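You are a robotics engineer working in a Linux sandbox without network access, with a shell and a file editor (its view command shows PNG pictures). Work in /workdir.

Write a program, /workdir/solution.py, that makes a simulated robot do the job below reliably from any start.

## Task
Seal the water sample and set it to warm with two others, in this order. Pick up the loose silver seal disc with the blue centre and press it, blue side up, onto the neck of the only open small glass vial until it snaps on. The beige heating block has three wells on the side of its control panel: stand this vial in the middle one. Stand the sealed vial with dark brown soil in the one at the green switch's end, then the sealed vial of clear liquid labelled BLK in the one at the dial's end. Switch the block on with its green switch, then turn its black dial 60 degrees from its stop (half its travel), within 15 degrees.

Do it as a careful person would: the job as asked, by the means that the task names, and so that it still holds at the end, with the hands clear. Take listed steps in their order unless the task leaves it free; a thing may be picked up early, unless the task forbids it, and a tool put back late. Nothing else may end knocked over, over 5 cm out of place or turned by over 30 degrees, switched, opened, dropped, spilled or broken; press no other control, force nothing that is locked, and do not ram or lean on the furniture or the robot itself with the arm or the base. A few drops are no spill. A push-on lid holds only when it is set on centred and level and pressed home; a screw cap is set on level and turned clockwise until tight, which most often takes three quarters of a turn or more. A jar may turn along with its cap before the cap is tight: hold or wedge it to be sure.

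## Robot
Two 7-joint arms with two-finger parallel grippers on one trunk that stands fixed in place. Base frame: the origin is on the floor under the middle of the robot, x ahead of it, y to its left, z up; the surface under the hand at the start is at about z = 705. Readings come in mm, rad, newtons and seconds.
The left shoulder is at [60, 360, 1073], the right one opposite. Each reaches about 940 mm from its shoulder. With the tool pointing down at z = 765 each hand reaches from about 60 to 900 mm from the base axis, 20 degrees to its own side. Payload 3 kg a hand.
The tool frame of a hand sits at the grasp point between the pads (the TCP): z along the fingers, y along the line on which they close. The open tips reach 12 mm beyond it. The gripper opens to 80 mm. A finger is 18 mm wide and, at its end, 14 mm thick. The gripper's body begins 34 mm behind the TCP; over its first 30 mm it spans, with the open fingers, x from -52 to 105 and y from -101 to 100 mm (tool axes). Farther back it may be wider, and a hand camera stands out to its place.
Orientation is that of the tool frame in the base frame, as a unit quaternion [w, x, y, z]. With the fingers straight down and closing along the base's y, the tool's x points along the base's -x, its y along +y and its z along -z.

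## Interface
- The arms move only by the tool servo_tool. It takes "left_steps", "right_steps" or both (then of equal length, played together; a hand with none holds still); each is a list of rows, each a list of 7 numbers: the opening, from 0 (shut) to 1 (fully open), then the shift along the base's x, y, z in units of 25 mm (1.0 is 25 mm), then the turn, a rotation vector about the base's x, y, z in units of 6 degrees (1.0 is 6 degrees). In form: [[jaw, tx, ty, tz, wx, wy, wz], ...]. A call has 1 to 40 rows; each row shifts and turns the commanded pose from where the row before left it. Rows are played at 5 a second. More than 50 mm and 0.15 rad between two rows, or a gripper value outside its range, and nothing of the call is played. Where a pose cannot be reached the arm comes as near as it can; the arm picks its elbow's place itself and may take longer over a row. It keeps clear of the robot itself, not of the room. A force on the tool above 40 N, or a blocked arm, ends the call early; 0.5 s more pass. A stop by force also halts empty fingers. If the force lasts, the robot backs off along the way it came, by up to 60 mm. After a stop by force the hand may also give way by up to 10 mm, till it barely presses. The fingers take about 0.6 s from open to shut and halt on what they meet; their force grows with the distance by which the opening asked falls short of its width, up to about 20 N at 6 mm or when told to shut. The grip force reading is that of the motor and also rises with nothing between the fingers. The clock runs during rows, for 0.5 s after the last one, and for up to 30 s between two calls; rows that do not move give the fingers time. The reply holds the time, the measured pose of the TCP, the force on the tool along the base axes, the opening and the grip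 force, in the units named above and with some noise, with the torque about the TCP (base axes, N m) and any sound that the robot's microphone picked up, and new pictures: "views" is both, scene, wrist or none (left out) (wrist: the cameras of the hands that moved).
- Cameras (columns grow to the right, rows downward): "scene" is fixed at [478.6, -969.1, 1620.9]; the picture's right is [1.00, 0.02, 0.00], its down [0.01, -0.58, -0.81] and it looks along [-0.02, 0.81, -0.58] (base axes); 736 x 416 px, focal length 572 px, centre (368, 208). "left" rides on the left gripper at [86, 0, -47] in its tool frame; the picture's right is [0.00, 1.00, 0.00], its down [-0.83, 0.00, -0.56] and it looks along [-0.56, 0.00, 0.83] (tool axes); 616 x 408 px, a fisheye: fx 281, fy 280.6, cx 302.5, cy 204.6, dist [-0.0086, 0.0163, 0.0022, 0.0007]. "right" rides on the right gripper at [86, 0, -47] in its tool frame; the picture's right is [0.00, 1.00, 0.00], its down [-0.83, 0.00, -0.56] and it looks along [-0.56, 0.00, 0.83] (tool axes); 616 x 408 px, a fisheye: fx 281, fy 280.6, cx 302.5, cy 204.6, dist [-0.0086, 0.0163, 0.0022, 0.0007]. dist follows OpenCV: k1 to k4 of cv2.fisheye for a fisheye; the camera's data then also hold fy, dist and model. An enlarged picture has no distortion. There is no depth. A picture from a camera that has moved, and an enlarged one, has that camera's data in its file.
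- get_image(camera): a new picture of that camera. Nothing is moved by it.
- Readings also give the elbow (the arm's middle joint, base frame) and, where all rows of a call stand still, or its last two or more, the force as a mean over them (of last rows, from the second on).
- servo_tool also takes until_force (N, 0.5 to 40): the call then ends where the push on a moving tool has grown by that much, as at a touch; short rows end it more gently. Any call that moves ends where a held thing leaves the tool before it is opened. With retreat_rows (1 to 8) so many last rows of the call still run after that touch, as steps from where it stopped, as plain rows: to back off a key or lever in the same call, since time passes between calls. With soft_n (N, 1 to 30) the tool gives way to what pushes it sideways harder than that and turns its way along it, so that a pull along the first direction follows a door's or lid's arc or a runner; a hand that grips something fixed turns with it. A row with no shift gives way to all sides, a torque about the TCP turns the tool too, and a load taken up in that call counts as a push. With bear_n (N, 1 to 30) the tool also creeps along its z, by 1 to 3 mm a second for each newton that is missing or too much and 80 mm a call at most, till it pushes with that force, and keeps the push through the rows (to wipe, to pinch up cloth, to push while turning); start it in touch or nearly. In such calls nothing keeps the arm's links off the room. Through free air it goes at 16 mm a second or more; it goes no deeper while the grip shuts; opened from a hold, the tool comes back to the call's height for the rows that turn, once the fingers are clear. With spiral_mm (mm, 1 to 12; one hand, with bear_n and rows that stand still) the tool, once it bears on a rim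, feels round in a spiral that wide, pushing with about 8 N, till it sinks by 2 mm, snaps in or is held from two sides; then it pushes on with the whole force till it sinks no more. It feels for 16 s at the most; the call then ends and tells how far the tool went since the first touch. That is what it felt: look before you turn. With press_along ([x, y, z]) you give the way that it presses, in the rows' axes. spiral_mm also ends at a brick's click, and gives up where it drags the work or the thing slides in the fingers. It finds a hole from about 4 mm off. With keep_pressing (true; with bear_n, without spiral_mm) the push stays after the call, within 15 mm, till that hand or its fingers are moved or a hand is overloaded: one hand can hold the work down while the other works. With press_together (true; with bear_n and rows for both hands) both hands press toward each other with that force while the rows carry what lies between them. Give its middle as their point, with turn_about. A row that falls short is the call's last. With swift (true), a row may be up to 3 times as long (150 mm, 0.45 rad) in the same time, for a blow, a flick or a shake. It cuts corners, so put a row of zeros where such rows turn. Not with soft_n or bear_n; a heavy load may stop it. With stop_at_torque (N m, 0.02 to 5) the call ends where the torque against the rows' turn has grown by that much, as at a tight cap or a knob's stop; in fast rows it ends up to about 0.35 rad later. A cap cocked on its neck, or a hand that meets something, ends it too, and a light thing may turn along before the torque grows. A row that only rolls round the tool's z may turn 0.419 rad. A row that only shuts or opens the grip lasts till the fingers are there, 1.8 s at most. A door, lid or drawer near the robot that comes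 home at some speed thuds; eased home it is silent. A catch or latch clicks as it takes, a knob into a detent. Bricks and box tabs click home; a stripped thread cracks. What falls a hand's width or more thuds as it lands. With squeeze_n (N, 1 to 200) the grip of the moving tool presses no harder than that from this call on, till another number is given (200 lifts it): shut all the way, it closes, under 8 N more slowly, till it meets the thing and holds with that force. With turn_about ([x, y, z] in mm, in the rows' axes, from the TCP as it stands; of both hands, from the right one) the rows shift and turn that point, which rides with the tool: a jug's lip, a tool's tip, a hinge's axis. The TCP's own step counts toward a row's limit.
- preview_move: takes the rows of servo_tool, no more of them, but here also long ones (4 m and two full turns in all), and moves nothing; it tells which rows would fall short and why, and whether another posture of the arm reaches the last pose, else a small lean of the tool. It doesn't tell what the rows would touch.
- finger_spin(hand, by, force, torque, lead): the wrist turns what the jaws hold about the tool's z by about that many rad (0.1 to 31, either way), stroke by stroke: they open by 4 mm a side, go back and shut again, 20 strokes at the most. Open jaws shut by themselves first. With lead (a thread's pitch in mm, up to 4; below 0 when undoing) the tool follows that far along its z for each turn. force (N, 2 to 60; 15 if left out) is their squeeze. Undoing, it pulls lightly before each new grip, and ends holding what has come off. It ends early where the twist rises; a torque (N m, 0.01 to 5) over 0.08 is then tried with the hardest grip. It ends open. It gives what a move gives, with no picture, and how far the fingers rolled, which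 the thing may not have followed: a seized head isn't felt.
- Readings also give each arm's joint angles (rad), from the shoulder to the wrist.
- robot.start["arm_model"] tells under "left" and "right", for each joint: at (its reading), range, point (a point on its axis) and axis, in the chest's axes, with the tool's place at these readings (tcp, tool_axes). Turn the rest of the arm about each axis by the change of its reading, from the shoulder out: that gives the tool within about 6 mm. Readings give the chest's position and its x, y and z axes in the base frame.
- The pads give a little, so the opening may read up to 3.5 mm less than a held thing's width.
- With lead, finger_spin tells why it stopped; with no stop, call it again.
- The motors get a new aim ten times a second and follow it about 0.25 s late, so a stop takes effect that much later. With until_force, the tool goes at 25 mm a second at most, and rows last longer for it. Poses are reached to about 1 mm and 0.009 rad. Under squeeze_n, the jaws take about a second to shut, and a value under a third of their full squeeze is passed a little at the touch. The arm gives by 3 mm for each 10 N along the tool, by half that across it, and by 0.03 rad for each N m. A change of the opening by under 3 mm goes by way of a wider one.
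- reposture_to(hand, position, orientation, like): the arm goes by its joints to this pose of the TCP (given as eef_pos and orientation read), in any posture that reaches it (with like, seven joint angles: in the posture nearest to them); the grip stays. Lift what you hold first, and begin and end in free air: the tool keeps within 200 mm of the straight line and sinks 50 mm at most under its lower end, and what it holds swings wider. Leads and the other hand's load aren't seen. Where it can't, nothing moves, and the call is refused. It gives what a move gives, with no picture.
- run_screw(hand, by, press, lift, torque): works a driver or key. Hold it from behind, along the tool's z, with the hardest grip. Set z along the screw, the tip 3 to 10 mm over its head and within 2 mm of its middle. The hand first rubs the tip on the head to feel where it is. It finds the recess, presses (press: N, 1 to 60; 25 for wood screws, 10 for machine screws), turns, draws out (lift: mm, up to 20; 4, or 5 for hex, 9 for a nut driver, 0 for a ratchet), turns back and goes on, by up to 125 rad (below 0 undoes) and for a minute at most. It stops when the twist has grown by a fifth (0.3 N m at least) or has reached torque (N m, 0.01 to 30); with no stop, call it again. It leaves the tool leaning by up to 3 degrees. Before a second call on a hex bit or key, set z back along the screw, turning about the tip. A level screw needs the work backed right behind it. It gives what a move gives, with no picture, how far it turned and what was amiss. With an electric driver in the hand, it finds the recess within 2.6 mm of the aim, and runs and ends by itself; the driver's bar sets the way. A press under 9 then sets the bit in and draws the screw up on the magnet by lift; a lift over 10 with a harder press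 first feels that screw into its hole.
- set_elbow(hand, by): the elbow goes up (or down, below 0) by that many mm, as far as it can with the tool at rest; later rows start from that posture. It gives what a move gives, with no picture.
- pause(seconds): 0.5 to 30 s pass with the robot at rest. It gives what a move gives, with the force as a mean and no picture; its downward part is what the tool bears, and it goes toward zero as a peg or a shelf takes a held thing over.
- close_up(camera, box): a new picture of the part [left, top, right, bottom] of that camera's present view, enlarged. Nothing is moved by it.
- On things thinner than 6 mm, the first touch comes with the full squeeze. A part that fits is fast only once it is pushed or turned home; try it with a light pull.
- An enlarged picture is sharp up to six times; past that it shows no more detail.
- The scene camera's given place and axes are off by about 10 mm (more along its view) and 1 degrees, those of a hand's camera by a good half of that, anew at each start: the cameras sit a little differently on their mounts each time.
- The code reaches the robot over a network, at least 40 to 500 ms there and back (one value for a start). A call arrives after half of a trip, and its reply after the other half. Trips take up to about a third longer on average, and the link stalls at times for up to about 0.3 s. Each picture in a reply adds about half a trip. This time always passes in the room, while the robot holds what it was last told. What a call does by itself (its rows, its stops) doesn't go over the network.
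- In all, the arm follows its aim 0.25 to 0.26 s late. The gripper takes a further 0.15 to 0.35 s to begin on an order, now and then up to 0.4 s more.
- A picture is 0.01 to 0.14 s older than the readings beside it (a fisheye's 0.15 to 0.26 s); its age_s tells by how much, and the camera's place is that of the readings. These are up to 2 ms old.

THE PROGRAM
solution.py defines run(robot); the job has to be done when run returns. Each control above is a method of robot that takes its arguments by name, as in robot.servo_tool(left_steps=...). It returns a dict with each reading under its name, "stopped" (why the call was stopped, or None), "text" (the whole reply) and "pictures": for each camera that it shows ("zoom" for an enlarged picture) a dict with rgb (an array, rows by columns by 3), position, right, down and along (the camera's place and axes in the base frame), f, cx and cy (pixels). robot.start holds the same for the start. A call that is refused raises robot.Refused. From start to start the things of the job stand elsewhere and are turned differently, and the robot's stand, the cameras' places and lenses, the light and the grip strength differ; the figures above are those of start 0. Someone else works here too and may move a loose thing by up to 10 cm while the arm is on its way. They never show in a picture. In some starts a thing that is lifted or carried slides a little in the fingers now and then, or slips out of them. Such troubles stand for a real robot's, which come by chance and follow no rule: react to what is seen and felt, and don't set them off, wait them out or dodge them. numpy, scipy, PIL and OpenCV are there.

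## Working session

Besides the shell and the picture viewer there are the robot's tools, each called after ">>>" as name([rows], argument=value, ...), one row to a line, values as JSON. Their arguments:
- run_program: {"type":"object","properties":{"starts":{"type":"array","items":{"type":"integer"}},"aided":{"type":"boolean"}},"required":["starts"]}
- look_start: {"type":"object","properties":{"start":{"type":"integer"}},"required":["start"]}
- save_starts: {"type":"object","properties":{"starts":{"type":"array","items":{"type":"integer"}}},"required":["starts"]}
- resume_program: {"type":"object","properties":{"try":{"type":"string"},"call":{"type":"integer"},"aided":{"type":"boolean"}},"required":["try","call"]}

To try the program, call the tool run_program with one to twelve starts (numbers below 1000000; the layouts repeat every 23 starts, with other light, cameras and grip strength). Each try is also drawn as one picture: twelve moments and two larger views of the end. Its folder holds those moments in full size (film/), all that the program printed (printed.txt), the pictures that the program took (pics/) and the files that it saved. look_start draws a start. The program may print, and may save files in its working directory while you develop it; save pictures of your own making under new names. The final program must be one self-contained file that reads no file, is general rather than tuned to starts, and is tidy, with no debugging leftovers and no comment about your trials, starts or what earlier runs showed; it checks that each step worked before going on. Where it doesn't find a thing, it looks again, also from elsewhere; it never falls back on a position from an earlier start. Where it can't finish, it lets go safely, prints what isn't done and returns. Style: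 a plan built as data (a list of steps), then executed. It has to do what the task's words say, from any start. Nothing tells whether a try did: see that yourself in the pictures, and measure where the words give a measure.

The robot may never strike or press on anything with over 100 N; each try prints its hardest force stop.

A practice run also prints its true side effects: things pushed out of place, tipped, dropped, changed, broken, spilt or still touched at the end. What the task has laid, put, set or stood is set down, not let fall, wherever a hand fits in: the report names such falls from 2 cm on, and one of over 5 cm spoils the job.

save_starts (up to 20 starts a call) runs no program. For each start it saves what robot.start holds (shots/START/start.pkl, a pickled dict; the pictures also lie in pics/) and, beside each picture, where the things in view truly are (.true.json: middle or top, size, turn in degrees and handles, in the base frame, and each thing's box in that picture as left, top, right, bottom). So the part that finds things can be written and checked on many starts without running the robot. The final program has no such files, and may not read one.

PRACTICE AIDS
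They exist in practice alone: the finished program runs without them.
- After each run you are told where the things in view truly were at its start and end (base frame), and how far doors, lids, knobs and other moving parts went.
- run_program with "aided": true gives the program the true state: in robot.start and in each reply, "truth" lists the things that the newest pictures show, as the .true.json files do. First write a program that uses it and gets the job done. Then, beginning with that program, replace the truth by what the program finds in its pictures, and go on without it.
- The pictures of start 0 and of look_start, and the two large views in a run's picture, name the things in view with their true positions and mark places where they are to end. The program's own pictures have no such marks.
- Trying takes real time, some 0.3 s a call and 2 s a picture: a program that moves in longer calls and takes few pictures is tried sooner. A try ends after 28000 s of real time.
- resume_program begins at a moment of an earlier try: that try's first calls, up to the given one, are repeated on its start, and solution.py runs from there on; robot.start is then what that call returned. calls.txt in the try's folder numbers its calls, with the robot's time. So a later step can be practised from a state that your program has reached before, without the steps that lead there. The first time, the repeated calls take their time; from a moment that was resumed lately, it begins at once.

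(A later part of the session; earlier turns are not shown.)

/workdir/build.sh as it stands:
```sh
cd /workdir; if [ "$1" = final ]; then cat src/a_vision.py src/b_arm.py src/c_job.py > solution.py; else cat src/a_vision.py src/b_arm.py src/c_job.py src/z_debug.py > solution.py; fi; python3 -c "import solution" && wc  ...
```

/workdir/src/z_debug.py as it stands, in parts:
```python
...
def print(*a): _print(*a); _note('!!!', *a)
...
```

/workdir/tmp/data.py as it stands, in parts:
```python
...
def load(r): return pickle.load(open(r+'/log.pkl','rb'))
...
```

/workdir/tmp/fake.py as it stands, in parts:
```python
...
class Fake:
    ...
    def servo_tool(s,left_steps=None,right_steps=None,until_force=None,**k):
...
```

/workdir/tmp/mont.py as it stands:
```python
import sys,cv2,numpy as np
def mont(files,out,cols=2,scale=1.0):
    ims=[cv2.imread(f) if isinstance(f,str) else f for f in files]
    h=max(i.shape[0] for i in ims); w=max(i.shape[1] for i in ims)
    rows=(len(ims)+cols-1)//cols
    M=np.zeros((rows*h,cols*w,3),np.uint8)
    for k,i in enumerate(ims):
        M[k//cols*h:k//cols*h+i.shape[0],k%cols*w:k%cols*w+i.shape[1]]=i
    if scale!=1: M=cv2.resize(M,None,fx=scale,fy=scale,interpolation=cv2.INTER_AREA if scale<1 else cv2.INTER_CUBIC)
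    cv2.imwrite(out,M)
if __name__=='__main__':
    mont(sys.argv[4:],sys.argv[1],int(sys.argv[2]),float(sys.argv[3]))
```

>>> run_program(starts=[54,55,56,57,58,59])

```text
start 54: the program ran to its end; ended at 359 s after 209 calls; force stops 0; side effects: none; picture: runs/043_start54/film.png
truly, at the start (base frame, mm): uncrimped water vial middle [430.0, -70.0, 742.0], turned -90.0 degrees; middle front block well top [831.0, 110.0, 791.0], turned -90.0 degrees; uncrimped soil vial middle [430.0, 100.0, 742.0], turned -90.0 degrees; left front block well top [831.0, 152.0, 791.0], turned -90.0 degrees; blank headspace vial middle [336.0, 184.0, 743.0], turned 110.0 degrees; right front block well top [831.0, 68.0, 791.0], turned -90.0 degrees; heating block switch middle [744.0, 182.0, 747.0], turned to -7.0 degrees (shut -7.0, open 7.0); block temperature dial middle [742.0, 50.0, 752.0], turned to 0.0 degrees (shut 0.0, open 120.0); crimper lever middle [861.0, -178.0, 1029.0], turned to -0.0 degrees (shut 0.0, open 60.0); crimper jaw middle [810.0, -150.0, 838.0], slid to -0.0 (shut 0.0, open 27.0); dispenser plunger middle [870.0, -380.0, 1007.0], slid to -0.0 (shut 0.0, open 28.0); solvent beaker middle [580.0, -230.0, 741.0], turned -90.0 degrees; yellow tube cap middle [584.0, 274.0, 803.0], turned -84.0 degrees; headspace vial middle [618.0, -62.0, 747.0], turned -107.0 degrees; bench crimper middle [860.0, -150.0, 810.0], turned -90.0 degrees; headspace vial middle [618.0, -26.0, 747.0], turned -94.0 degrees
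truly, at the end (base frame, mm): uncrimped water vial middle [831.0, 111.0, 828.0], turned -136.0 degrees; middle front block well top [831.0, 110.0, 791.0], turned -90.0 degrees; uncrimped soil vial middle [832.0, 153.0, 828.0], turned -150.0 degrees; left front block well top [831.0, 152.0, 791.0], turned -90.0 degrees; blank headspace vial middle [832.0, 69.0, 829.0], turned 32.0 degrees; right front block well top [831.0, 68.0, 791.0], turned -90.0 degrees; heating block switch middle [745.0, 182.0, 747.0], turned to 7.0 degrees (shut -7.0, open 7.0); block temperature dial middle [742.0, 50.0, 752.0], turned to 60.4 degrees (shut 0.0, open 120.0); yellow tube cap middle [584.0, 274.0, 803.0], turned -84.0 degrees; orange-capped sample tube middle [584.0, 242.0, 759.0], turned -100.0 degrees; headspace vial middle [618.0, 82.0, 747.0], turned -105.0 degrees; empty tube middle [616.0, 242.0, 759.0], turned -96.0 degrees; crimped oil vial middle [582.0, 10.0, 747.0], turned -104.0 degrees; headspace vial middle [618.0, 46.0, 747.0], turned -68.0 degrees; yellow-capped sample tube middle [584.0, 274.0, 757.0], turned -84.0 degrees; empty tube middle [616.0, 274.0, 759.0], turned -76.0 degrees
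truly, parts that move: heating block switch turns from -7 (shut) to 7 (open) degrees: -7 at the start, -7 to 7 on the way, 7 at the end; block temperature dial turns from 0 (shut) to 120 (open) degrees: 0 at the start, 0 to 60.4 on the way, 60.4 at the end; crimper lever turns from 0 (shut) to 60 (open) degrees: -0 at the start, -0 to -0 on the way, -0 at the end; crimper jaw slides from 0 (shut) to 27 (open) mm: -0 at the start, -0 to -0 on the way, -0 at the end; dispenser plunger slides from 0 (shut) to 28 (open) mm: -0 at the start, -0 to -0 on the way, -0 at the end; vortex speed dial turns from 0 (shut) to 120 (open) degrees: 0 at the start, 0 to 0 on the way, 0 at the end

start 55: the program ran to its end; ended at 316 s after 219 calls; force stops 0; side effects: none; picture: runs/043_start55/film.png
truly, at the start (base frame, mm): uncrimped water vial middle [430.0, -120.0, 742.0], turned -90.0 degrees; middle front block well top [831.0, 60.0, 791.0], turned -90.0 degrees; uncrimped soil vial middle [430.0, 50.0, 742.0], turned -90.0 degrees; left front block well top [831.0, 102.0, 791.0], turned -90.0 degrees; blank headspace vial middle [394.0, 85.0, 743.0], turned -95.0 degrees; right front block well top [831.0, 18.0, 791.0], turned -90.0 degrees; heating block switch middle [744.0, 132.0, 747.0], turned to -7.0 degrees (shut -7.0, open 7.0); block temperature dial middle [742.0, 0.0, 752.0], turned to 0.0 degrees (shut 0.0, open 120.0); crimper lever middle [861.0, -228.0, 1029.0], turned to -0.0 degrees (shut 0.0, open 60.0); solvent beaker middle [580.0, -280.0, 741.0], turned -90.0 degrees; crimper jaw middle [810.0, -200.0, 838.0], slid to -0.0 (shut 0.0, open 27.0); yellow tube cap middle [584.0, 224.0, 803.0], turned -84.0 degrees; dispenser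 plunger middle [870.0, -430.0, 1007.0], slid to -0.0 (shut 0.0, open 28.0); headspace vial middle [618.0, -112.0, 747.0], turned -107.0 degrees; headspace vial middle [618.0, -76.0, 747.0], turned -94.0 degrees; orange-capped sample tube middle [584.0, 192.0, 759.0], turned -100.0 degrees
truly, at the end (base frame, mm): uncrimped water vial middle [830.0, 59.0, 828.0], turned -140.0 degrees; middle front block well top [831.0, 60.0, 791.0], turned -90.0 degrees; uncrimped soil vial middle [831.0, 103.0, 828.0], turned 140.0 degrees; left front block well top [831.0, 102.0, 791.0], turned -90.0 degrees; blank headspace vial middle [830.0, 18.0, 829.0], turned -133.0 degrees; right front block well top [831.0, 18.0, 791.0], turned -90.0 degrees; heating block switch middle [745.0, 132.0, 747.0], turned to 7.0 degrees (shut -7.0, open 7.0); block temperature dial middle [742.0, 0.0, 752.0], turned to 60.4 degrees (shut 0.0, open 120.0); yellow tube cap middle [584.0, 224.0, 803.0], turned -84.0 degrees; orange-capped sample tube middle [584.0, 192.0, 759.0], turned -100.0 degrees; yellow-capped sample tube middle [584.0, 224.0, 757.0], turned -84.0 degrees; empty tube middle [616.0, 192.0, 759.0], turned -96.0 degrees; green-capped sample tube middle [584.0, 256.0, 759.0], turned -71.0 degrees; empty tube middle [616.0, 224.0, 759.0], turned -76.0 degrees; headspace vial middle [618.0, 32.0, 747.0], turned -105.0 degrees; blue-capped sample tube middle [584.0, 288.0, 759.0], turned -108.0 degrees
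truly, parts that move: heating block switch turns from -7 (shut) to 7 (open) degrees: -7 at the start, -7 to 7 on the way, 7 at the end; block temperature dial turns from 0 (shut) to 120 (open) degrees: 0 at the start, 0 to 60.4 on the way, 60.4 at the end; crimper lever turns from 0 (shut) to 60 (open) degrees: -0 at the start, -0 to -0 on the way, -0 at the end; crimper jaw slides from 0 (shut) to 27 (open) mm: -0 at the start, -0 to -0 on the way, -0 at the end; dispenser plunger slides from 0 (shut) to 28 (open) mm: -0 at the start, -0 to -0 on the way, -0 at the end; vortex speed dial turns from 0 (shut) to 120 (open) degrees: 0 at the start, 0 to 0 on the way, 0 at the end

start 56: the program ran to its end; ended at 309 s after 210 calls; force stops 0; side effects: none; picture: runs/043_start56/film.png
truly, at the start (base frame, mm): uncrimped water vial middle [430.0, -120.0, 742.0], turned -90.0 degrees; middle front block well top [831.0, 60.0, 791.0], turned -90.0 degrees; uncrimped soil vial middle [430.0, 50.0, 742.0], turned -90.0 degrees; left front block well top [831.0, 102.0, 791.0], turned -90.0 degrees; blank headspace vial middle [328.0, 158.0, 743.0], turned -112.0 degrees; right front block well top [831.0, 18.0, 791.0], turned -90.0 degrees; heating block switch middle [744.0, 132.0, 747.0], turned to -7.0 degrees (shut -7.0, open 7.0); block temperature dial middle [742.0, 0.0, 752.0], turned to 0.0 degrees (shut 0.0, open 120.0); yellow tube cap middle [584.0, 224.0, 803.0], turned -84.0 degrees; red-capped sample tube middle [584.0, 320.0, 759.0], turned -108.0 degrees; empty tube middle [616.0, 320.0, 759.0], turned -87.0 degrees; blue-capped sample tube middle [584.0, 288.0, 759.0], turned -108.0 degrees; empty tube middle [616.0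, 288.0, 759.0], turned -100.0 degrees; green-capped sample tube middle [584.0, 256.0, 759.0], turned -71.0 degrees; headspace vial middle [618.0, -112.0, 747.0], turned -107.0 degrees; empty tube middle [616.0, 224.0, 759.0], turned -76.0 degrees
truly, at the end (base frame, mm): uncrimped water vial middle [829.0, 60.0, 828.0], turned -139.0 degrees; middle front block well top [831.0, 60.0, 791.0], turned -90.0 degrees; uncrimped soil vial middle [831.0, 101.0, 828.0], turned -150.0 degrees; left front block well top [831.0, 102.0, 791.0], turned -90.0 degrees; blank headspace vial middle [833.0, 18.0, 829.0], turned 159.0 degrees; right front block well top [831.0, 18.0, 791.0], turned -90.0 degrees; heating block switch middle [745.0, 132.0, 747.0], turned to 7.0 degrees (shut -7.0, open 7.0); block temperature dial middle [742.0, 0.0, 752.0], turned to 60.4 degrees (shut 0.0, open 120.0); yellow tube cap middle [584.0, 224.0, 803.0], turned -84.0 degrees; orange-capped sample tube middle [584.0, 192.0, 759.0], turned -100.0 degrees; yellow-capped sample tube middle [584.0, 224.0, 757.0], turned -84.0 degrees; empty tube middle [616.0, 192.0, 759.0], turned -96.0 degrees; green-capped sample tube middle [584.0, 256.0, 759.0], turned -71.0 degrees; empty tube middle [616.0, 224.0, 759.0], turned -76.0 degrees; headspace vial middle [618.0, 32.0, 747.0], turned -105.0 degrees; blue-capped sample tube middle [584.0, 288.0, 759.0], turned -108.0 degrees
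truly, parts that move: heating block switch turns from -7 (shut) to 7 (open) degrees: -7 at the start, -7 to 7 on the way, 7 at the end; block temperature dial turns from 0 (shut) to 120 (open) degrees: 0 at the start, 0 to 60.4 on the way, 60.4 at the end; crimper jaw slides from 0 (shut) to 27 (open) mm: -0 at the start, -0 to -0 on the way, -0 at the end

start 57: the program ran to its end; ended at 309 s after 208 calls; force stops 0; side effects: none; picture: runs/043_start57/film.png
truly, at the start (base frame, mm): uncrimped water vial middle [430.0, -70.0, 742.0], turned -90.0 degrees; middle front block well top [831.0, 110.0, 791.0], turned -90.0 degrees; uncrimped soil vial middle [430.0, 100.0, 742.0], turned -90.0 degrees; left front block well top [831.0, 152.0, 791.0], turned -90.0 degrees; blank headspace vial middle [498.0, 173.0, 743.0], turned 144.0 degrees; right front block well top [831.0, 68.0, 791.0], turned -90.0 degrees; heating block switch middle [744.0, 182.0, 747.0], turned to -7.0 degrees (shut -7.0, open 7.0); block temperature dial middle [742.0, 50.0, 752.0], turned to 0.0 degrees (shut 0.0, open 120.0); crimper lever middle [861.0, -178.0, 1029.0], turned to -0.0 degrees (shut 0.0, open 60.0); yellow tube cap middle [584.0, 274.0, 803.0], turned -84.0 degrees; crimper jaw middle [810.0, -150.0, 838.0], slid to -0.0 (shut 0.0, open 27.0); green-capped sample tube middle [584.0, 306.0, 759.0], turned -71.0 degrees; blue-capped sample tube middle [584.0, 338.0, 759.0], turned -108.0 degrees; red-capped sample tube middle [584.0, 370.0, 759.0], turned -108.0 degrees; empty tube middle [616.0, 338.0, 759.0], turned -100.0 degrees; headspace vial middle [618.0, -62.0, 747.0], turned -107.0 degrees
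truly, at the end (base frame, mm): uncrimped water vial middle [832.0, 110.0, 828.0], turned -140.0 degrees; middle front block well top [831.0, 110.0, 791.0], turned -90.0 degrees; uncrimped soil vial middle [831.0, 152.0, 828.0], turned -150.0 degrees; left front block well top [831.0, 152.0, 791.0], turned -90.0 degrees; blank headspace vial middle [832.0, 68.0, 829.0], turned 127.0 degrees; right front block well top [831.0, 68.0, 791.0], turned -90.0 degrees; heating block switch middle [745.0, 182.0, 747.0], turned to 7.0 degrees (shut -7.0, open 7.0); block temperature dial middle [742.0, 50.0, 752.0], turned to 60.4 degrees (shut 0.0, open 120.0); yellow tube cap middle [584.0, 274.0, 803.0], turned -84.0 degrees; orange-capped sample tube middle [584.0, 242.0, 759.0], turned -100.0 degrees; headspace vial middle [618.0, 82.0, 747.0], turned -105.0 degrees; empty tube middle [616.0, 242.0, 759.0], turned -96.0 degrees; crimped oil vial middle [582.0, 10.0, 747.0], turned -104.0 degrees; headspace vial middle [618.0, 46.0, 747.0], turned -68.0 degrees; yellow-capped sample tube middle [584.0, 274.0, 757.0], turned -84.0 degrees; empty tube middle [616.0, 274.0, 759.0], turned -76.0 degrees
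truly, parts that move: heating block switch turns from -7 (shut) to 7 (open) degrees: -7 at the start, -7 to 7 on the way, 7 at the end; block temperature dial turns from 0 (shut) to 120 (open) degrees: 0 at the start, 0 to 60.4 on the way, 60.4 at the end; crimper lever turns from 0 (shut) to 60 (open) degrees: -0 at the start, -0 to -0 on the way, -0 at the end; crimper jaw slides from 0 (shut) to 27 (open) mm: -0 at the start, -0 to -0 on the way, -0 at the end

start 58: the program ran to its end; ended at 301 s after 210 calls; force stops 1, the hardest at 40 N; side effects: none; picture: runs/043_start58/film.png
truly, at the start (base frame, mm): uncrimped water vial middle [480.0, -120.0, 742.0], turned -90.0 degrees; middle front block well top [881.0, 60.0, 791.0], turned -90.0 degrees; uncrimped soil vial middle [480.0, 50.0, 742.0], turned -90.0 degrees; left front block well top [881.0, 102.0, 791.0], turned -90.0 degrees; blank headspace vial middle [444.0, 264.0, 743.0], turned -122.0 degrees; right front block well top [881.0, 18.0, 791.0], turned -90.0 degrees; heating block switch middle [794.0, 132.0, 747.0], turned to -7.0 degrees (shut -7.0, open 7.0); block temperature dial middle [792.0, 0.0, 752.0], turned to 0.0 degrees (shut 0.0, open 120.0); yellow tube cap middle [634.0, 224.0, 803.0], turned -84.0 degrees; green-capped sample tube middle [634.0, 256.0, 759.0], turned -71.0 degrees; blue-capped sample tube middle [634.0, 288.0, 759.0], turned -108.0 degrees; empty tube middle [666.0, 288.0, 759.0], turned -100.0 degrees; red-capped sample tube middle [634.0, 320.0, 759.0], turned -108.0 degrees; empty tube middle [666.0, 224.0, 759.0], turned -76.0 degrees; yellow-capped sample tube middle [634.0, 224.0, 757.0], turned -84.0 degrees; empty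 tube middle [666.0, 320.0, 759.0], turned -87.0 degrees
truly, at the end (base frame, mm): uncrimped water vial middle [880.0, 60.0, 828.0], turned -140.0 degrees; middle front block well top [881.0, 60.0, 791.0], turned -90.0 degrees; uncrimped soil vial middle [881.0, 103.0, 828.0], turned -150.0 degrees; left front block well top [881.0, 102.0, 791.0], turned -90.0 degrees; blank headspace vial middle [881.0, 18.0, 829.0], turned -161.0 degrees; right front block well top [881.0, 18.0, 791.0], turned -90.0 degrees; heating block switch middle [795.0, 132.0, 747.0], turned to 7.0 degrees (shut -7.0, open 7.0); block temperature dial middle [792.0, 0.0, 752.0], turned to 60.3 degrees (shut 0.0, open 120.0); yellow tube cap middle [634.0, 224.0, 803.0], turned -84.0 degrees; orange-capped sample tube middle [634.0, 192.0, 759.0], turned -100.0 degrees; yellow-capped sample tube middle [634.0, 224.0, 757.0], turned -84.0 degrees; empty tube middle [666.0, 192.0, 759.0], turned -96.0 degrees; green-capped sample tube middle [634.0, 256.0, 759.0], turned -71.0 degrees; empty tube middle [666.0, 224.0, 759.0], turned -76.0 degrees; blue-capped sample tube middle [634.0, 288.0, 759.0], turned -108.0 degrees; headspace vial middle [668.0, 32.0, 747.0], turned -105.0 degrees
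truly, parts that move: heating block switch turns from -7 (shut) to 7 (open) degrees: -7 at the start, -7 to 7 on the way, 7 at the end; block temperature dial turns from 0 (shut) to 120 (open) degrees: 0 at the start, 0 to 60.3 on the way, 60.3 at the end; crimper jaw slides from 0 (shut) to 27 (open) mm: -0 at the start, -0 to -0 on the way, -0 at the end

start 59: the program ran to its end; ended at 317 s after 217 calls; force stops 1, the hardest at 40 N; side effects: none; picture: runs/043_start59/film.png
truly, at the start (base frame, mm): uncrimped water vial middle [480.0, -70.0, 742.0], turned -90.0 degrees; middle front block well top [881.0, 110.0, 791.0], turned -90.0 degrees; uncrimped soil vial middle [480.0, 100.0, 742.0], turned -90.0 degrees; left front block well top [881.0, 152.0, 791.0], turned -90.0 degrees; blank headspace vial middle [463.0, 274.0, 743.0], turned 158.0 degrees; right front block well top [881.0, 68.0, 791.0], turned -90.0 degrees; heating block switch middle [794.0, 182.0, 747.0], turned to -7.0 degrees (shut -7.0, open 7.0); block temperature dial middle [792.0, 50.0, 752.0], turned to 0.0 degrees (shut 0.0, open 120.0); yellow tube cap middle [634.0, 274.0, 803.0], turned -84.0 degrees; headspace vial middle [668.0, -62.0, 747.0], turned -107.0 degrees; solvent beaker middle [630.0, -230.0, 741.0], turned -90.0 degrees; headspace vial middle [668.0, -26.0, 747.0], turned -94.0 degrees; crimped oil vial middle [632.0, 10.0, 747.0], turned -104.0 degrees; green-capped sample tube middle [634.0, 306.0, 759.0], turned -71.0 degrees; blue-capped sample tube middle [634.0, 338.0, 759.0], turned -108.0 degrees; crimp cap middle [480.0, 100.0, 782.0], turned -90.0 degrees
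truly, at the end (base frame, mm): uncrimped water vial middle [880.0, 112.0, 828.0], turned -140.0 degrees; middle front block well top [881.0, 110.0, 791.0], turned -90.0 degrees; uncrimped soil vial middle [881.0, 153.0, 828.0], turned -150.0 degrees; left front block well top [881.0, 152.0, 791.0], turned -90.0 degrees; blank headspace vial middle [882.0, 68.0, 829.0], turned 119.0 degrees; right front block well top [881.0, 68.0, 791.0], turned -90.0 degrees; heating block switch middle [795.0, 182.0, 747.0], turned to 7.0 degrees (shut -7.0, open 7.0); block temperature dial middle [792.0, 50.0, 752.0], turned to 60.7 degrees (shut 0.0, open 120.0); yellow tube cap middle [634.0, 274.0, 803.0], turned -84.0 degrees; orange-capped sample tube middle [634.0, 242.0, 759.0], turned -100.0 degrees; crimped oil vial middle [632.0, 10.0, 747.0], turned -104.0 degrees; headspace vial middle [668.0, 82.0, 747.0], turned -105.0 degrees; yellow-capped sample tube middle [634.0, 274.0, 757.0], turned -84.0 degrees; empty tube middle [666.0, 242.0, 759.0], turned -96.0 degrees; headspace vial middle [668.0, 46.0, 747.0], turned -68.0 degrees; green-capped sample tube middle [634.0, 306.0, 759.0], turned -71.0 degrees
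truly, parts that move: heating block switch turns from -7 (shut) to 7 (open) degrees: -7 at the start, -7 to 7 on the way, 7 at the end; block temperature dial turns from 0 (shut) to 120 (open) degrees: 0 at the start, 0 to 60.7 on the way, 60.7 at the end; crimper jaw slides from 0 (shut) to 27 (open) mm: -0 at the start, -0 to -0 on the way, -0 at the end; vortex speed dial turns from 0 (shut) to 120 (open) degrees: 0 at the start, 0 to 0 on the way, 0 at the end
```

```bash
cd /workdir && for s in 54 55 56 57 58 59; do echo "== $s"; cat runs/043_start$s/printed.txt; grep -n "snap\|pop\|thud" runs/043_start$s/trace.txt | cut -c1-170; done; for s in 58 59; do echo "== $s"; grep "switch_on" runs/043_start$s/trace.txt | cut -c1-260; done
```

```text
== 54
81:62 shift<feel<press_disc t110 [430.5 -70.5 795.4] F [-0.3  0.5 -1. ] w 0.2 el 177 row 14: TOUCH heard: snap
== 55
77:58 shift<feel<press_disc t93 [ 431.  -122.4  795.4] F [ 0.4 -0.6  0.3] w 0.0 el 175 row 14: TOUCH heard: snap
== 56
77:58 shift<feel<press_disc t93 [ 431.1 -120.4  795.4] F [0.  0.4 0.5] w 0.1 el 160 row 18: TOUCH heard: snap
== 57
77:58 shift<feel<press_disc t94 [429.8 -70.8 795.3] F [-0.3  0.1  1.2] w 0.0 el 161 row 14: TOUCH heard: snap
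== 58
71:53 grip<set_disc_on t84 [ 480.  -120.2  793.6] F [-0.1 -0.6  0. ] w 28.3 el 135  heard: snap
== 59
78:59 shift<feel<press_disc t95 [483.3 -71.7 795.4] F [-0.2 -0.3  1.6] w 0.1 el 50 row 14: TOUCH heard: snap
== 58
175 travel<face_panel<switch_on t247 [747.  130.3 813.7] F [-0.9 -0.1  0.8] w 38.5 el 217 
176 get_image look<is_on<switch_on
177 close_up zoom<switch_on
178 shift<settle<switch_on t248 [770.8 105.8 764.7] F [-0.3  0.6  0.7] w 38.5 el 210 
179 shift<settle<switch_on t249 [772.2 105.2 764.8] F [ 0.7 -0.4  0.3] w 38.5 el 206 
180 shift<settle<switch_on t250 [771.5 105.6 765.7] F [ 0.1 -1.2 -0.1] w 38.5 el 205 
181 shift<feel<switch_on t254 [781.4 106.3 757.1] F [-2.2  0.   1. ] w 38.5 el 212 row 18: the force on the tool passed its limit at 40 N (the readings are from after the stop) heard: click
182 shift<switch_on t255 [770.9 105.6 767.3] F [-0.2 -0.1 -0.4] w 38.5 el 206 
185 travel<face_panel<switch_on t260 [747.4 129.5 812.8] F [ 1.1 -0.2  0.3] w 38.5 el 212 
186 get_image look<is_on<switch_on
== 59
182 travel<face_panel<switch_on t262 [749.  180.5 810.1] F [-0.4  0.5 -0.7] w 38.3 el 240 
183 get_image look<is_on<switch_on
184 close_up zoom<switch_on
185 shift<settle<switch_on t264 [774.1 156.9 762.6] F [0.4 0.  0.2] w 38.3 el 227 
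186 shift<settle<switch_on t265 [774.  156.6 763.1] F [0.3 0.  0.7] w 38.3 el 227 
187 shift<feel<switch_on t268 [782.6 156.1 758.1] F [-0.4 -0.6  0.9] w 38.3 el 233 row 14: the force on the tool passed its limit at 40 N (the readings are from after the stop) heard: click
188 shift<switch_on t269 [770.8 156.8 767.1] F [0.3 0.7 0.1] w 38.3 el 228 
191 travel<face_panel<switch_on t274 [749.4 179.4 811. ] F [-0.4 -0.3 -0.2] w 38.3 el 241 
192 get_image look<is_on<switch_on
```

View /workdir/runs/043_start58/film.png

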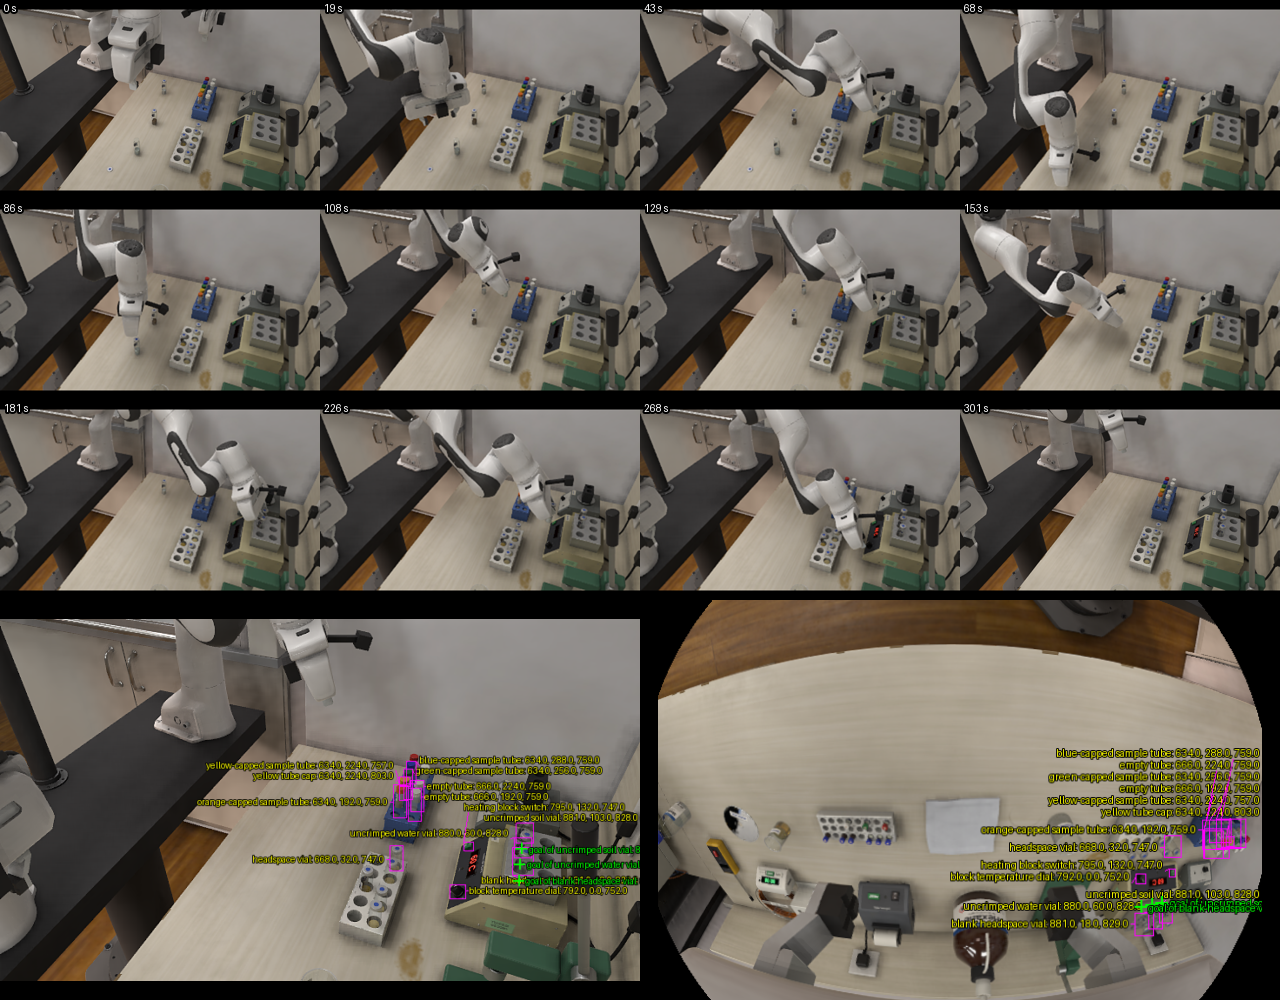

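```bash
cd /workdir && grep -H "feel<switch_on" runs/0[2-4]*/trace.txt | sed 's/runs\///; s/\/trace.txt//; s/the force on the tool passed its limit at/LIMIT/; s/(the readings are from after the stop)//; s/shift<feel<switch_on//' | cut -c1-140; python3 - <<'E'
import pickle
L=pickle.load(open('/workdir/runs/043_start58/log.pkl','rb'))
for e in L:
    if e['n']==181: print(e['reply']['text'])
E
```

```text
025_start25:165  t253 [730.9 179.6 757. ] F [-0.3 -0.8 -0.3] w 0.0 el 222 row 17: LIMIT 40 N  heard: click
025_start29:173  t263 [781.9 131.8 757.9] F [-0.5 -0.3 -0.1] w 0.0 el 162 row 15: TOUCH heard: click
026_start26:189  t291 [682.  231.7 758.1] F [-0.1  0.5  0.1] w 0.0 el 254 row 15: TOUCH heard: click
026_start28:202  t300 [782.1 131.2 757.7] F [-0.2 -0.3  0.9] w 0.0 el 226 row 16: TOUCH heard: click
026_start31:240  t378 [729.6 179.1 755.8] F [-0.6 -0.7  0.5] w 0.2 el 219 row 17: TOUCH heard: click
026_start33:187  t305 [731.7 130.  757.6] F [-0.6 -0.3  0.1] w 0.1 el 175 row 16: LIMIT 40 N  heard: click
027_start34:160  t250 [730.2 182.  757.8] F [-0.2 -0.1  1. ] w 0.0 el 216 row 13: TOUCH
027_start35:188  t275 [780.8 131.3 758.6] F [-0.5 -0.8 -0.6] w 0.0 el 225 row 14: TOUCH
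027_start36:200  t281 [780.1 180.9 757.4] F [-0.5 -0.4  0.5] w 0.3 el 229 row 15: TOUCH
027_start37:172  t266 [730.2 182.3 757.9] F [-0.3  0.5 -0.1] w 0.0 el 220 row 13: TOUCH
027_start38:168  t334 [780.2 131.6 757.5] F [0.5 0.6 0.1] w 0.0 el 217 row 16: TOUCH
027_start39:159  t273 [730.9 180.4 758.7] F [-0.8 -0.3 -0.7] w 0.1 el 217 row 14: TOUCH
027_start40:176  t265 [781.2 131.7 759.1] F [-0.2 -1.3  1.5] w 0.0 el 220 row 13: TOUCH
027_start41:163  t282 [780.1 179.6 757.5] F [-0.7 -0.2 -0.2] w 0.0 el 231 row 14: TOUCH
029_start42:172  t295 [731.5 157.2 757. ] F [-1.8  0.3  2.2] w 37.6 el 206 row 19: TOUCH heard: click
029_start43:172  t238 [681.2 206.5 757.2] F [-1.2 -0.5  0. ] w 38.3 el 222 row 16: TOUCH heard: click
029_start44:163  t269 [730.9 156.2 756.7] F [0.2 0.6 0.5] w 37.4 el 208 row 17: TOUCH heard: click
029_start45:229  t372 [682.5 205.  758.2] F [-1.8 -0.2  1. ] w 37.5 el 219 row 16: LIMIT 40 N  heard: click
029_start46:172  t269 [731.  156.  756.8] F [-0.1  1.1 -0.1] w 38.5 el 199 row 15: TOUCH heard: click
029_start47:180  t259 [731.3 155.9 757.3] F [-0.7  0.   0. ] w 38.6 el 198 row 16: TOUCH heard: click
029_start48:185  t312 [731.2 155.2 756.8] F [-0.1  0.5 -0.1] w 37.9 el 195 row 19: TOUCH heard: click
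029_start49:165  t245 [682.1 207.3 758. ] F [0.3 0.3 0.5] w 38.1 el 220 row 16: TOUCH heard: click
029_start50:169  t245 [781.7 106.4 757.8] F [ 0.2 -0.6  0.1] w 38.3 el 200 row 18: TOUCH heard: click
029_start51:203  t266 [781.7 106.2 757.7] F [-1.5  0.4  1.5] w 37.6 el 190 row 17: TOUCH heard: click
029_start53:161  t252 [732.4 157.3 758.1] F [-0.9 -0.3  0. ] w 37.7 el 203 row 17: TOUCH heard: click
041_start14:224  t297 [732.7 157.8 758.2] F [-1.7  0.6  2. ] w 37.3 el 209 row 15: TOUCH heard: click
041_start17:206  t299 [780.7 106.5 756.6] F [-0.8 -0.4 -0.9] w 37.4 el 190 row 17: TOUCH heard: click
041_start19:220  t306 [731.7 158.9 757.7] F [ 0.3 -0.1 -0.5] w 38.7 el 203 row 16: TOUCH heard: click
042_start20:212  t288 [681.6 207.3 757.6] F [-0.8  0.4  0.4] w 38.2 el 222 row 17: TOUCH heard: click
042_start22:224  t414 [681.5 206.2 757.3] F [-0.3  1.  -0.3] w 38.4 el 213 row 18: TOUCH heard: click
042_start45:273  t466 [682.1 207.5 758.1] F [-0.3  0.3  0.5] w 37.8 el 214 row 17: TOUCH heard: click
043_start54:182  t308 [731.7 156.1 757.6] F [-0.5 -0.4  0.6] w 38.3 el 204 row 16: TOUCH heard: click
043_start55:189  t269 [731.3 106.9 757.2] F [-0.8  1.   0. ] w 37.5 el 187 row 16: TOUCH heard: click
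043_start56:178  t260 [731.2 107.1 757.1] F [ 0.  -0.7 -0.4] w 38.3 el 173 row 19: TOUCH heard: click
043_start57:180  t263 [731.4 155.9 757.3] F [ 1.  -0.1  0.6] w 38.4 el 199 row 17: TOUCH heard: click
043_start58:181  t254 [781.4 106.3 757.1] F [-2.2  0.   1. ] w 38.5 el 212 row 18: LIMIT 40 N  heard: click
043_start59:187  t268 [782.6 156.1 758.1] F [-0.4 -0.6  0.9] w 38.3 el 233 row 14: LIMIT 40 N  heard: click
clock: 254.1
left_eef_pos: [781.4, 106.3, 757.1]
left_orientation: [-0.001, 0.954, 0.002, 0.299]
left_ft_force: [-2.2, 0.0, 1.0]
left_moment: [0.02, -0.01, -0.04]
left_gripper_width: 38.5
left_gripper_force: 0.1
left_joint angles: [0.588, 1.038, -0.323, 1.576, -0.318, 0.003, -2.323]
left_elbow: [333.3, 211.8, 1164.5]
right_eef_pos: [380.0, -499.9, 1079.7]
right_orientation: [0.0, 0.0, 1.0, 0.0]
right_ft_force: [0.2, -0.2, 0.1]
right_moment: [-0.03, -0.02, -0.02]
right_gripper_width: 79.7
right_gripper_force: 0.1
right_joint angles: [-0.07, -0.667, -0.309, 2.642, -0.208, 1.15, -0.229]
right_elbow: [-75.8, -375.6, 1371.9]
left joints allow a turn about the tool's z of: [1.92, -5.411]
chest position: [0.2, -0.1, 1073.2]
chest axes: [[1.0, 0.0, 0.0], [0.0, 1.0, 0.0], [0.0, 0.0, 1.0]]
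heard: click
stops so far: 1, the hardest at 40 N
stopped in row 18 (left hand): the force on the tool passed its limit at 40 N (the readings are from after the stop); the commanded pose is now the measured one
```

```bash
cd /workdir && ls runs/043_start58/pics | tr '\n' ' '; cat tmp/show.py; sed -n 170,190p runs/043_start58/calls.txt | cut -c1-150
```

```text
000_left.json 000_left.png 000_right.json 000_right.png 000_scene.json 000_scene.png 006_left.json 006_left.png 009_left.json 009_left.png 011_left.json 011_left.png 016_left.json 016_left.png 019_left.json 019_left.png 021_left.json 021_left.png 024_left.json 024_left.png 026_zoom.json 026_zoom.png 031_left.json 031_left.png 033_left.json 033_left.png 035_left.json 035_left.png 038_zoom.json 038_zoom.png 042_zoom.json 042_zoom.png 043_zoom.json 043_zoom.png 046_zoom.json 046_zoom.png 051_zoom.json 051_zoom.png 054_zoom.json 054_zoom.png 055_zoom.json 055_zoom.png 063_zoom.json 063_zoom.png 069_left.json 069_left.png 071_left.json 071_left.png 074_left.json 074_left.png 076_zoom.json 076_zoom.png 078_zoom.json 078_zoom.png 082_zoom.json 082_zoom.png 085_zoom.json 085_zoom.png 089_zoom.json 089_zoom.png 090_zoom.json 090_zoom.png 092_zoom.json 092_zoom.png 093_zoom.json 093_zoom.png 102_zoom.json 102_zoom.png 112_left.json 112_left.png 114_left.json 114_left.png 116_left.json 116_left.png 119_zoom.json 119_zoom.png 121_zoom.json 121_zoom.png 130_zoom.json 130_zoom.png 133_zoom.json 133_zoom.png 137_zoom.json 137_zoom.png 138_zoom.json 138_zoom.png 143_zoom.json 143_zoom.png 144_zoom.json 144_zoom.png 157_zoom.json 157_zoom.png 166_left.json 166_left.png 169_left.json 169_left.png 171_left.json 171_left.png 174_zoom.json 174_zoom.png 176_zoom.json 176_zoom.png 179_zoom.json 179_zoom.png 182_zoom.json 182_zoom.png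 185_zoom.json 185_zoom.png 186_zoom.json 186_zoom.png 188_zoom.json 188_zoom.png 194_zoom.json 194_zoom.png 195_zoom.json 195_zoom.png 202_zoom.json 202_zoom.png 206_left.json 206_left.png 207_zoom.json 207_zoom.png 217_left.json 217_left.png 221_zoom.json 221_zoom.png 237_zoom.json 237_zoom.png import sys,pickle,numpy as np,cv2
sys.path.insert(0,'/workdir/tmp')
from mont import mont
L={e['n']:e for e in pickle.load(open(sys.argv[1]+'/log.pkl','rb'))}
ims=[]
for n in sys.argv[4:]:
    im=np.ascontiguousarray(np.asarray(L[int(n)]['pic']['rgb'])[...,::-1]);cv2.putText(im,n,(5,25),0,0.9,(0,0,255),2);ims.append(im)
mont(ims,'/workdir/tmp/a.png',int(sys.argv[2]),float(sys.argv[3]))
170 239.6 s servo_tool
171 241.0 s servo_tool
172 241.1 s close_up
173 242.8 s servo_tool
174 245.2 s servo_tool
175 246.6 s servo_tool
176 246.7 s get_image
177 246.8 s close_up
178 248.5 s servo_tool
179 249.2 s servo_tool
180 250.0 s servo_tool
181 254.1 s servo_tool
182 255.0 s servo_tool
183 257.0 s servo_tool
184 258.2 s servo_tool
185 259.6 s servo_tool
186 259.7 s get_image
187 261.1 s servo_tool
188 263.5 s servo_tool
189 264.9 s servo_tool
190 265.0 s close_up
```

```bash
cd /workdir && cp -r src src_v3a && cat > solution.py <<'E'
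import numpy as np
def run(robot):
    inward=np.array([0.766,0,-0.643])
    p0=np.array(robot.start['left_eef_pos'])
    def go(d,n=1,**o):
        row=[38/80,*(inward*d/25),0,0,0]
        r=robot.servo_tool(left_steps=[row]*n+[[38/80,0,0,0,0,0,0]]*(0 if o else 2),**o)
        f=np.array(r['left_ft_force'])
        print('%.1f'%((np.array(r['left_eef_pos'])-p0)@inward),'%.1f'%(-f@inward),f,(r['stopped'] or '')[:70],'click' in r['text'])
        return r
    go(1,7)
    for i in range(20):
        r=go(0.5)
        if r['stopped'] or -np.array(r['left_ft_force'])@inward>10: break
    go(-3,4)
E
```

```text
(no output)
```

>>> resume_program(try="043_start58", call=180)

```text
start 58: the program ran to its end; ended at 278 s after 22 calls; force stops 0; side effects: none; picture: runs/044_start58/film.png
truly, at the start (base frame, mm): uncrimped water vial middle [480.0, -120.0, 742.0], turned -90.0 degrees; middle front block well top [881.0, 60.0, 791.0], turned -90.0 degrees; uncrimped soil vial middle [480.0, 50.0, 742.0], turned -90.0 degrees; left front block well top [881.0, 102.0, 791.0], turned -90.0 degrees; blank headspace vial middle [444.0, 264.0, 743.0], turned -122.0 degrees; right front block well top [881.0, 18.0, 791.0], turned -90.0 degrees; heating block switch middle [794.0, 132.0, 747.0], turned to -7.0 degrees (shut -7.0, open 7.0); block temperature dial middle [792.0, 0.0, 752.0], turned to 0.0 degrees (shut 0.0, open 120.0); yellow tube cap middle [634.0, 224.0, 803.0], turned -84.0 degrees; green-capped sample tube middle [634.0, 256.0, 759.0], turned -71.0 degrees; blue-capped sample tube middle [634.0, 288.0, 759.0], turned -108.0 degrees; empty tube middle [666.0, 288.0, 759.0], turned -100.0 degrees; red-capped sample tube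 middle [634.0, 320.0, 759.0], turned -108.0 degrees; empty tube middle [666.0, 224.0, 759.0], turned -76.0 degrees; yellow-capped sample tube middle [634.0, 224.0, 757.0], turned -84.0 degrees; empty tube middle [666.0, 320.0, 759.0], turned -87.0 degrees
truly, at the end (base frame, mm): uncrimped water vial middle [880.0, 60.0, 828.0], turned -140.0 degrees; middle front block well top [881.0, 60.0, 791.0], turned -90.0 degrees; uncrimped soil vial middle [881.0, 103.0, 828.0], turned -150.0 degrees; left front block well top [881.0, 102.0, 791.0], turned -90.0 degrees; blank headspace vial middle [881.0, 18.0, 829.0], turned -161.0 degrees; right front block well top [881.0, 18.0, 791.0], turned -90.0 degrees; heating block switch middle [795.0, 132.0, 747.0], turned to 7.0 degrees (shut -7.0, open 7.0); block temperature dial middle [792.0, 0.0, 752.0], turned to 0.0 degrees (shut 0.0, open 120.0); heating block middle [875.0, 60.0, 766.0], turned -90.0 degrees; headspace vial middle [668.0, 32.0, 747.0], turned -105.0 degrees; empty tube middle [666.0, 192.0, 759.0], turned -96.0 degrees; crimp cap middle [881.0, 103.0, 868.0], turned -150.0 degrees; headspace vial middle [668.0, -4.0, 747.0], turned -68.0 degrees; crimp cap middle [880.0, 60.0, 869.0], turned -138.0 degrees; empty tube middle [666.0, 224.0, 759.0], turned -76.0 degrees; orange-capped sample tube middle [634.0, 192.0, 759.0], turned -100.0 degrees
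truly, parts that move: heating block switch turns from -7 (shut) to 7 (open) degrees: -7 at the start, -7 to 7 on the way, 7 at the end; block temperature dial turns from 0 (shut) to 120 (open) degrees: 0 at the start, 0 to 0 on the way, 0 at the end; crimper jaw slides from 0 (shut) to 27 (open) mm: -0 at the start, -0 to -0 on the way, -0 at the end
6.5 0.3 [0.  0.5 0.5]  False
8.1 0.5 [-0.2  0.2  0.6]  False
8.1 -0.1 [ 0.7 -0.2  0.7]  False
8.1 -0.6 [-0.1  0.8 -1.1]  False
9.4 0.5 [-0.2  0.   0.6]  False
9.3 -0.7 [ 0.7 -0.3 -0.3]  False
9.3 0.0 [0. 0. 0.]  False
10.2 -0.3 [0.6 0.2 0.3]  False
11.1 0.4 [-0.3  0.6  0.2]  False
11.8 0.0 [-0.1  0.5 -0.1]  False
12.0 0.3 [-0.2 -0.5  0.3]  False
12.2 2.4 [-3.1 -0.1  0.1]  False
12.2 1.8 [-2.3 -0.8  0. ]  False
13.3 0.3 [-0.2 -0.1  0.3]  True
13.4 0.4 [-0.6  0.  -0.1]  False
13.4 4.9 [-4.   1.5  2.8]  False
13.4 3.6 [-3.4  0.8  1.6]  False
13.5 8.2 [-6.7  0.9  4.8]  False
13.5 8.1 [-6.9  0.5  4.3]  False
13.5 7.2 [-6.3 -0.1  3.7]  False
13.5 10.0 [-9.3  0.6  4.4]  False
5.5 -0.4 [-0.2 -0.5 -0.8]  False
```

```bash
cd /workdir && cat > solution.py <<'E'
import numpy as np
def run(robot):
    inward=np.array([0.766,0,-0.643]); up=np.array([0.643,0,0.766]); side=np.array([0,1.,0])
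    p0=np.array(robot.start['left_eef_pos']); S={'r':robot.start}
    rng=np.random.default_rng(1)
    pos=lambda: np.array(S['r']['left_eef_pos'])
    def go(v,n,**o):
        r=S['r']=robot.servo_tool(left_steps=[[38/80,*(v/n/25),0,0,0]]*n,**o); return r
    def to(p):
        go(p-pos(),3); go(0.6*(p-pos()),1)
    def steps(f):
        r=go(16*inward,32,until_force=1.8)
        for i in range(10):
            if 'click' in r['text'].split('stops so')[0] or 'limit' in (r['stopped'] or '') or -np.array(r['left_ft_force'])@inward>f: break
            r=go(0.5*inward,1)
        return r
    ways={'1.0/7':lambda:go(20*inward,21,until_force=7),'0.45/7':lambda:go(18*inward,40,until_force=7),
          '0.45/4':lambda:go(18*inward,40,until_force=4),'steps':lambda:steps(7)}
    out={k:[] for k in ways}
    for i in range(14):
        for k,w in ways.items():
            to(p0+rng.uniform(-1.5,1.5)*up+rng.uniform(-2,2)*side+rng.uniform(-1,1)*inward)
            r=w(); st=r['stopped'] or ''
            out[k].append(('L' if 'limit' in st else 't' if st else '-')+('c' if 'heard: click' in r['text'] else '.'))
            go(-12*inward,2); to(p0-10*up+4*inward); r=steps(7)
            if 'heard: click' not in r['text']: out[k][-1]+='!'
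            go(-12*inward,2)
    for k in out: print(k,*out[k])
E
```

```text
(no output)
```

>>> resume_program(try="043_start58", call=180)

```text
start 58: the program ran to its end; ended at 1451 s after 760 calls; force stops 16, the hardest at 40 N; side effects: none; picture: runs/045_start58/film.png
truly, at the start (base frame, mm): uncrimped water vial middle [480.0, -120.0, 742.0], turned -90.0 degrees; middle front block well top [881.0, 60.0, 791.0], turned -90.0 degrees; uncrimped soil vial middle [480.0, 50.0, 742.0], turned -90.0 degrees; left front block well top [881.0, 102.0, 791.0], turned -90.0 degrees; blank headspace vial middle [444.0, 264.0, 743.0], turned -122.0 degrees; right front block well top [881.0, 18.0, 791.0], turned -90.0 degrees; heating block switch middle [794.0, 132.0, 747.0], turned to -7.0 degrees (shut -7.0, open 7.0); block temperature dial middle [792.0, 0.0, 752.0], turned to 0.0 degrees (shut 0.0, open 120.0); yellow tube cap middle [634.0, 224.0, 803.0], turned -84.0 degrees; green-capped sample tube middle [634.0, 256.0, 759.0], turned -71.0 degrees; blue-capped sample tube middle [634.0, 288.0, 759.0], turned -108.0 degrees; empty tube middle [666.0, 288.0, 759.0], turned -100.0 degrees; red-capped sample tube middle [634.0, 320.0, 759.0], turned -108.0 degrees; empty tube middle [666.0, 224.0, 759.0], turned -76.0 degrees; yellow-capped sample tube middle [634.0, 224.0, 757.0], turned -84.0 degrees; empty tube middle [666.0, 320.0, 759.0], turned -87.0 degrees
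truly, at the end (base frame, mm): uncrimped water vial middle [880.0, 60.0, 828.0], turned -140.0 degrees; middle front block well top [882.0, 60.0, 791.0], turned -90.0 degrees; uncrimped soil vial middle [881.0, 103.0, 828.0], turned -150.0 degrees; left front block well top [882.0, 102.0, 791.0], turned -90.0 degrees; blank headspace vial middle [882.0, 18.0, 829.0], turned -161.0 degrees; right front block well top [881.0, 18.0, 791.0], turned -90.0 degrees; heating block switch middle [795.0, 132.0, 747.0], turned to -7.0 degrees (shut -7.0, open 7.0); block temperature dial middle [792.0, 0.0, 752.0], turned to 0.0 degrees (shut 0.0, open 120.0); headspace vial middle [668.0, 32.0, 747.0], turned -105.0 degrees; heating block middle [876.0, 60.0, 766.0], turned -90.0 degrees; empty tube middle [666.0, 192.0, 759.0], turned -96.0 degrees; headspace vial middle [668.0, -4.0, 747.0], turned -68.0 degrees; empty tube middle [666.0, 224.0, 759.0], turned -76.0 degrees; crimp cap middle [881.0, 103.0, 868.0], turned -150.0 degrees; orange-capped sample tube middle [634.0, 192.0, 759.0], turned -100.0 degrees; crimp cap middle [880.0, 60.0, 869.0], turned -138.0 degrees
truly, parts that move: heating block switch turns from -7 (shut) to 7 (open) degrees: -7 at the start, -7 to 7 on the way, -7 at the end; block temperature dial turns from 0 (shut) to 120 (open) degrees: 0 at the start, 0 to 0 on the way, 0 at the end
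1.0/7 tc Lc tc tc Lc! tc tc tc tc tc tc tc tc tc
0.45/7 Lc tc tc tc tc tc tc Lc tc tc -c tc tc tc
0.45/4 t.! t.! t.! t. t.! t.! tc t.! tc t.! t.! t.! tc! t.!
steps -c -c -c -c -c -c Lc Lc -c -c -c -c -c -c
```

```bash
cd /workdir && sh build.sh && cat runs/042_start45/printed.txt; grep -n -B22 "free place" runs/042_start45/trace.txt | grep -v "get_image\|close_up\|prepare\|swivel" | cut -c1-150 | head -40; grep -h "= gauge" runs/043_*/trace.txt | awk 'NR%4==0' | cut -c1-80 | head -30
```

```text
1511 solution.py
TEST moved disc [-26.  37.   0.]
pick up the disc: the disc is not to be seen where it was
TEST moved water [-8. 52.  0.]
TEST moved soil [-12. -52.   0.]
pick up the soil vial: the soil is not to be seen where it was
lift the soil vial: it has been stood on a free place, for a better hold
TEST moved blank [54. 56.  0.]
pick up the BLK vial: the blank is not to be seen where it was
229-155 shift<settle<take_vial t274 [379.  147.3 768.5] F [ 0.1  0.8 -0.4] w 44.3 el 83 
230-156 shift<settle<take_vial t275 [379.  148.7 767.8] F [0.7 0.  0.1] w 44.3 el 83 
231-157 shift<settle<take_vial t276 [379.6 147.4 767.9] F [0.  0.7 0.6] w 44.3 el 83 
232-158 shift<settle<take_vial t277 [378.9 148.5 767.9] F [ 0.  -0.3  0.7] w 44.3 el 82 
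234-    = dot_pose ([380.87, 149.61, 781.47], [-0.5, -0.9])
235-160 grip<shut_on<take_vial t280 [378.9 148.3 767.9] F [ 1.   0.2 -0.3] w 21.5 el 82 
236-161 travel<rise<lift_vial t282 [379.2 147.8 893.6] F [0.5 0.6 0.7] w 20.0 el 142 
238-    = dot_pose None
240-    = dot_pose ([381.79, 150.0, 885.56], [1.0, 0.6])
241-    = gauge ([-2.6, 0.56, 8.32], [38.5, 0.2, -42.5])
242-164 travel<go<move_to_free_place t286 [390.2  19.5 902.1] F [0.7 0.4 0. ] w 20.0 el 129 
243-    = best_approach (40, np.float64(42.14073765256828))
244-165 travel<go<let_go t289 [390.8  20.5 891.3] F [-0.4  0.6  0.6] w 20.0 el 118 
245-166 travel<let_go<move_to_free_place t291 [390.3  20.3 815.1] F [ 0.2 -0.3  0. ] w 20.0 el 90 
247-    = dot_pose ([393.43, 22.41, 808.31], [-0.1, -1.1])
248-    = gauge ([-1.76, 0.44, 7.56], [38.6, 0.2, -42.4])
249-168 shift<feel<let_go t294 [390.4  20.5 787.9] F [ 0.7  0.3 -0.5] w 20.0 el 83 row 9: TOUCH heard: pop
250-169 grip<let_go<move_to_free_place t296 [390.4  20.4 788. ] F [ 0.4  0.9 -0.2] w 44.3 el 83  heard: snap
251:!!! lift the soil vial: it has been stood on a free place, for a better hold
    = gauge ([9.58, 0.54, -11.13], [36.8, 0.7, -43.9])
    = gauge ([9.7, 0.63, -10.55], [36.4, 0.8, -44.2])
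    = gauge ([9.21, 1.57, -10.91], [36.6, 1.0, -44.1])
    = gauge ([0.43, 0.93, 10.59], [0.2, -0.4, -57.3])
    = gauge ([10.44, 1.38, -11.24], [37.0, 1.6, -43.8])
    = gauge ([9.67, 1.19, -9.88], [36.6, 1.0, -44.0])
    = gauge ([9.47, 1.52, -11.2], [36.6, 1.4, -44.1])
    = gauge ([0.46, -0.65, 10.09], [-0.1, 0.8, -57.3])
    = gauge ([8.69, -0.11, -10.82], [36.8, -0.5, -43.9])
    = gauge ([8.27, -0.3, -10.19], [36.7, -0.2, -44.0])
    = gauge ([8.18, -0.48, -11.23], [36.7, 0.5, -44.0])
    = gauge ([9.03, 0.15, -10.81], [36.8, 0.5, -43.9])
    = gauge ([9.1, -0.25, -10.11], [36.5, -0.1, -44.2])
    = gauge ([10.15, -0.04, -11.28], [36.7, 0.2, -44.0])
    = gauge ([0.03, 0.93, 10.53], [-0.3, 0.1, -57.3])
    = gauge ([10.0, 1.44, -11.06], [36.4, 1.4, -44.2])
    = gauge ([9.1, 1.26, -10.98], [36.6, 0.9, -44.1])
    = gauge ([8.11, 1.37, -9.59], [36.0, 0.2, -44.6])
    = gauge ([-0.14, 1.44, 11.89], [1.4, -3.5, -57.2])
    = gauge ([9.57, 1.57, -10.36], [36.5, 1.1, -44.1])
    = gauge ([9.46, 1.37, -10.58], [36.3, 1.1, -44.3])
    = gauge ([10.51, 1.67, -10.67], [36.3, 1.3, -44.3])
```

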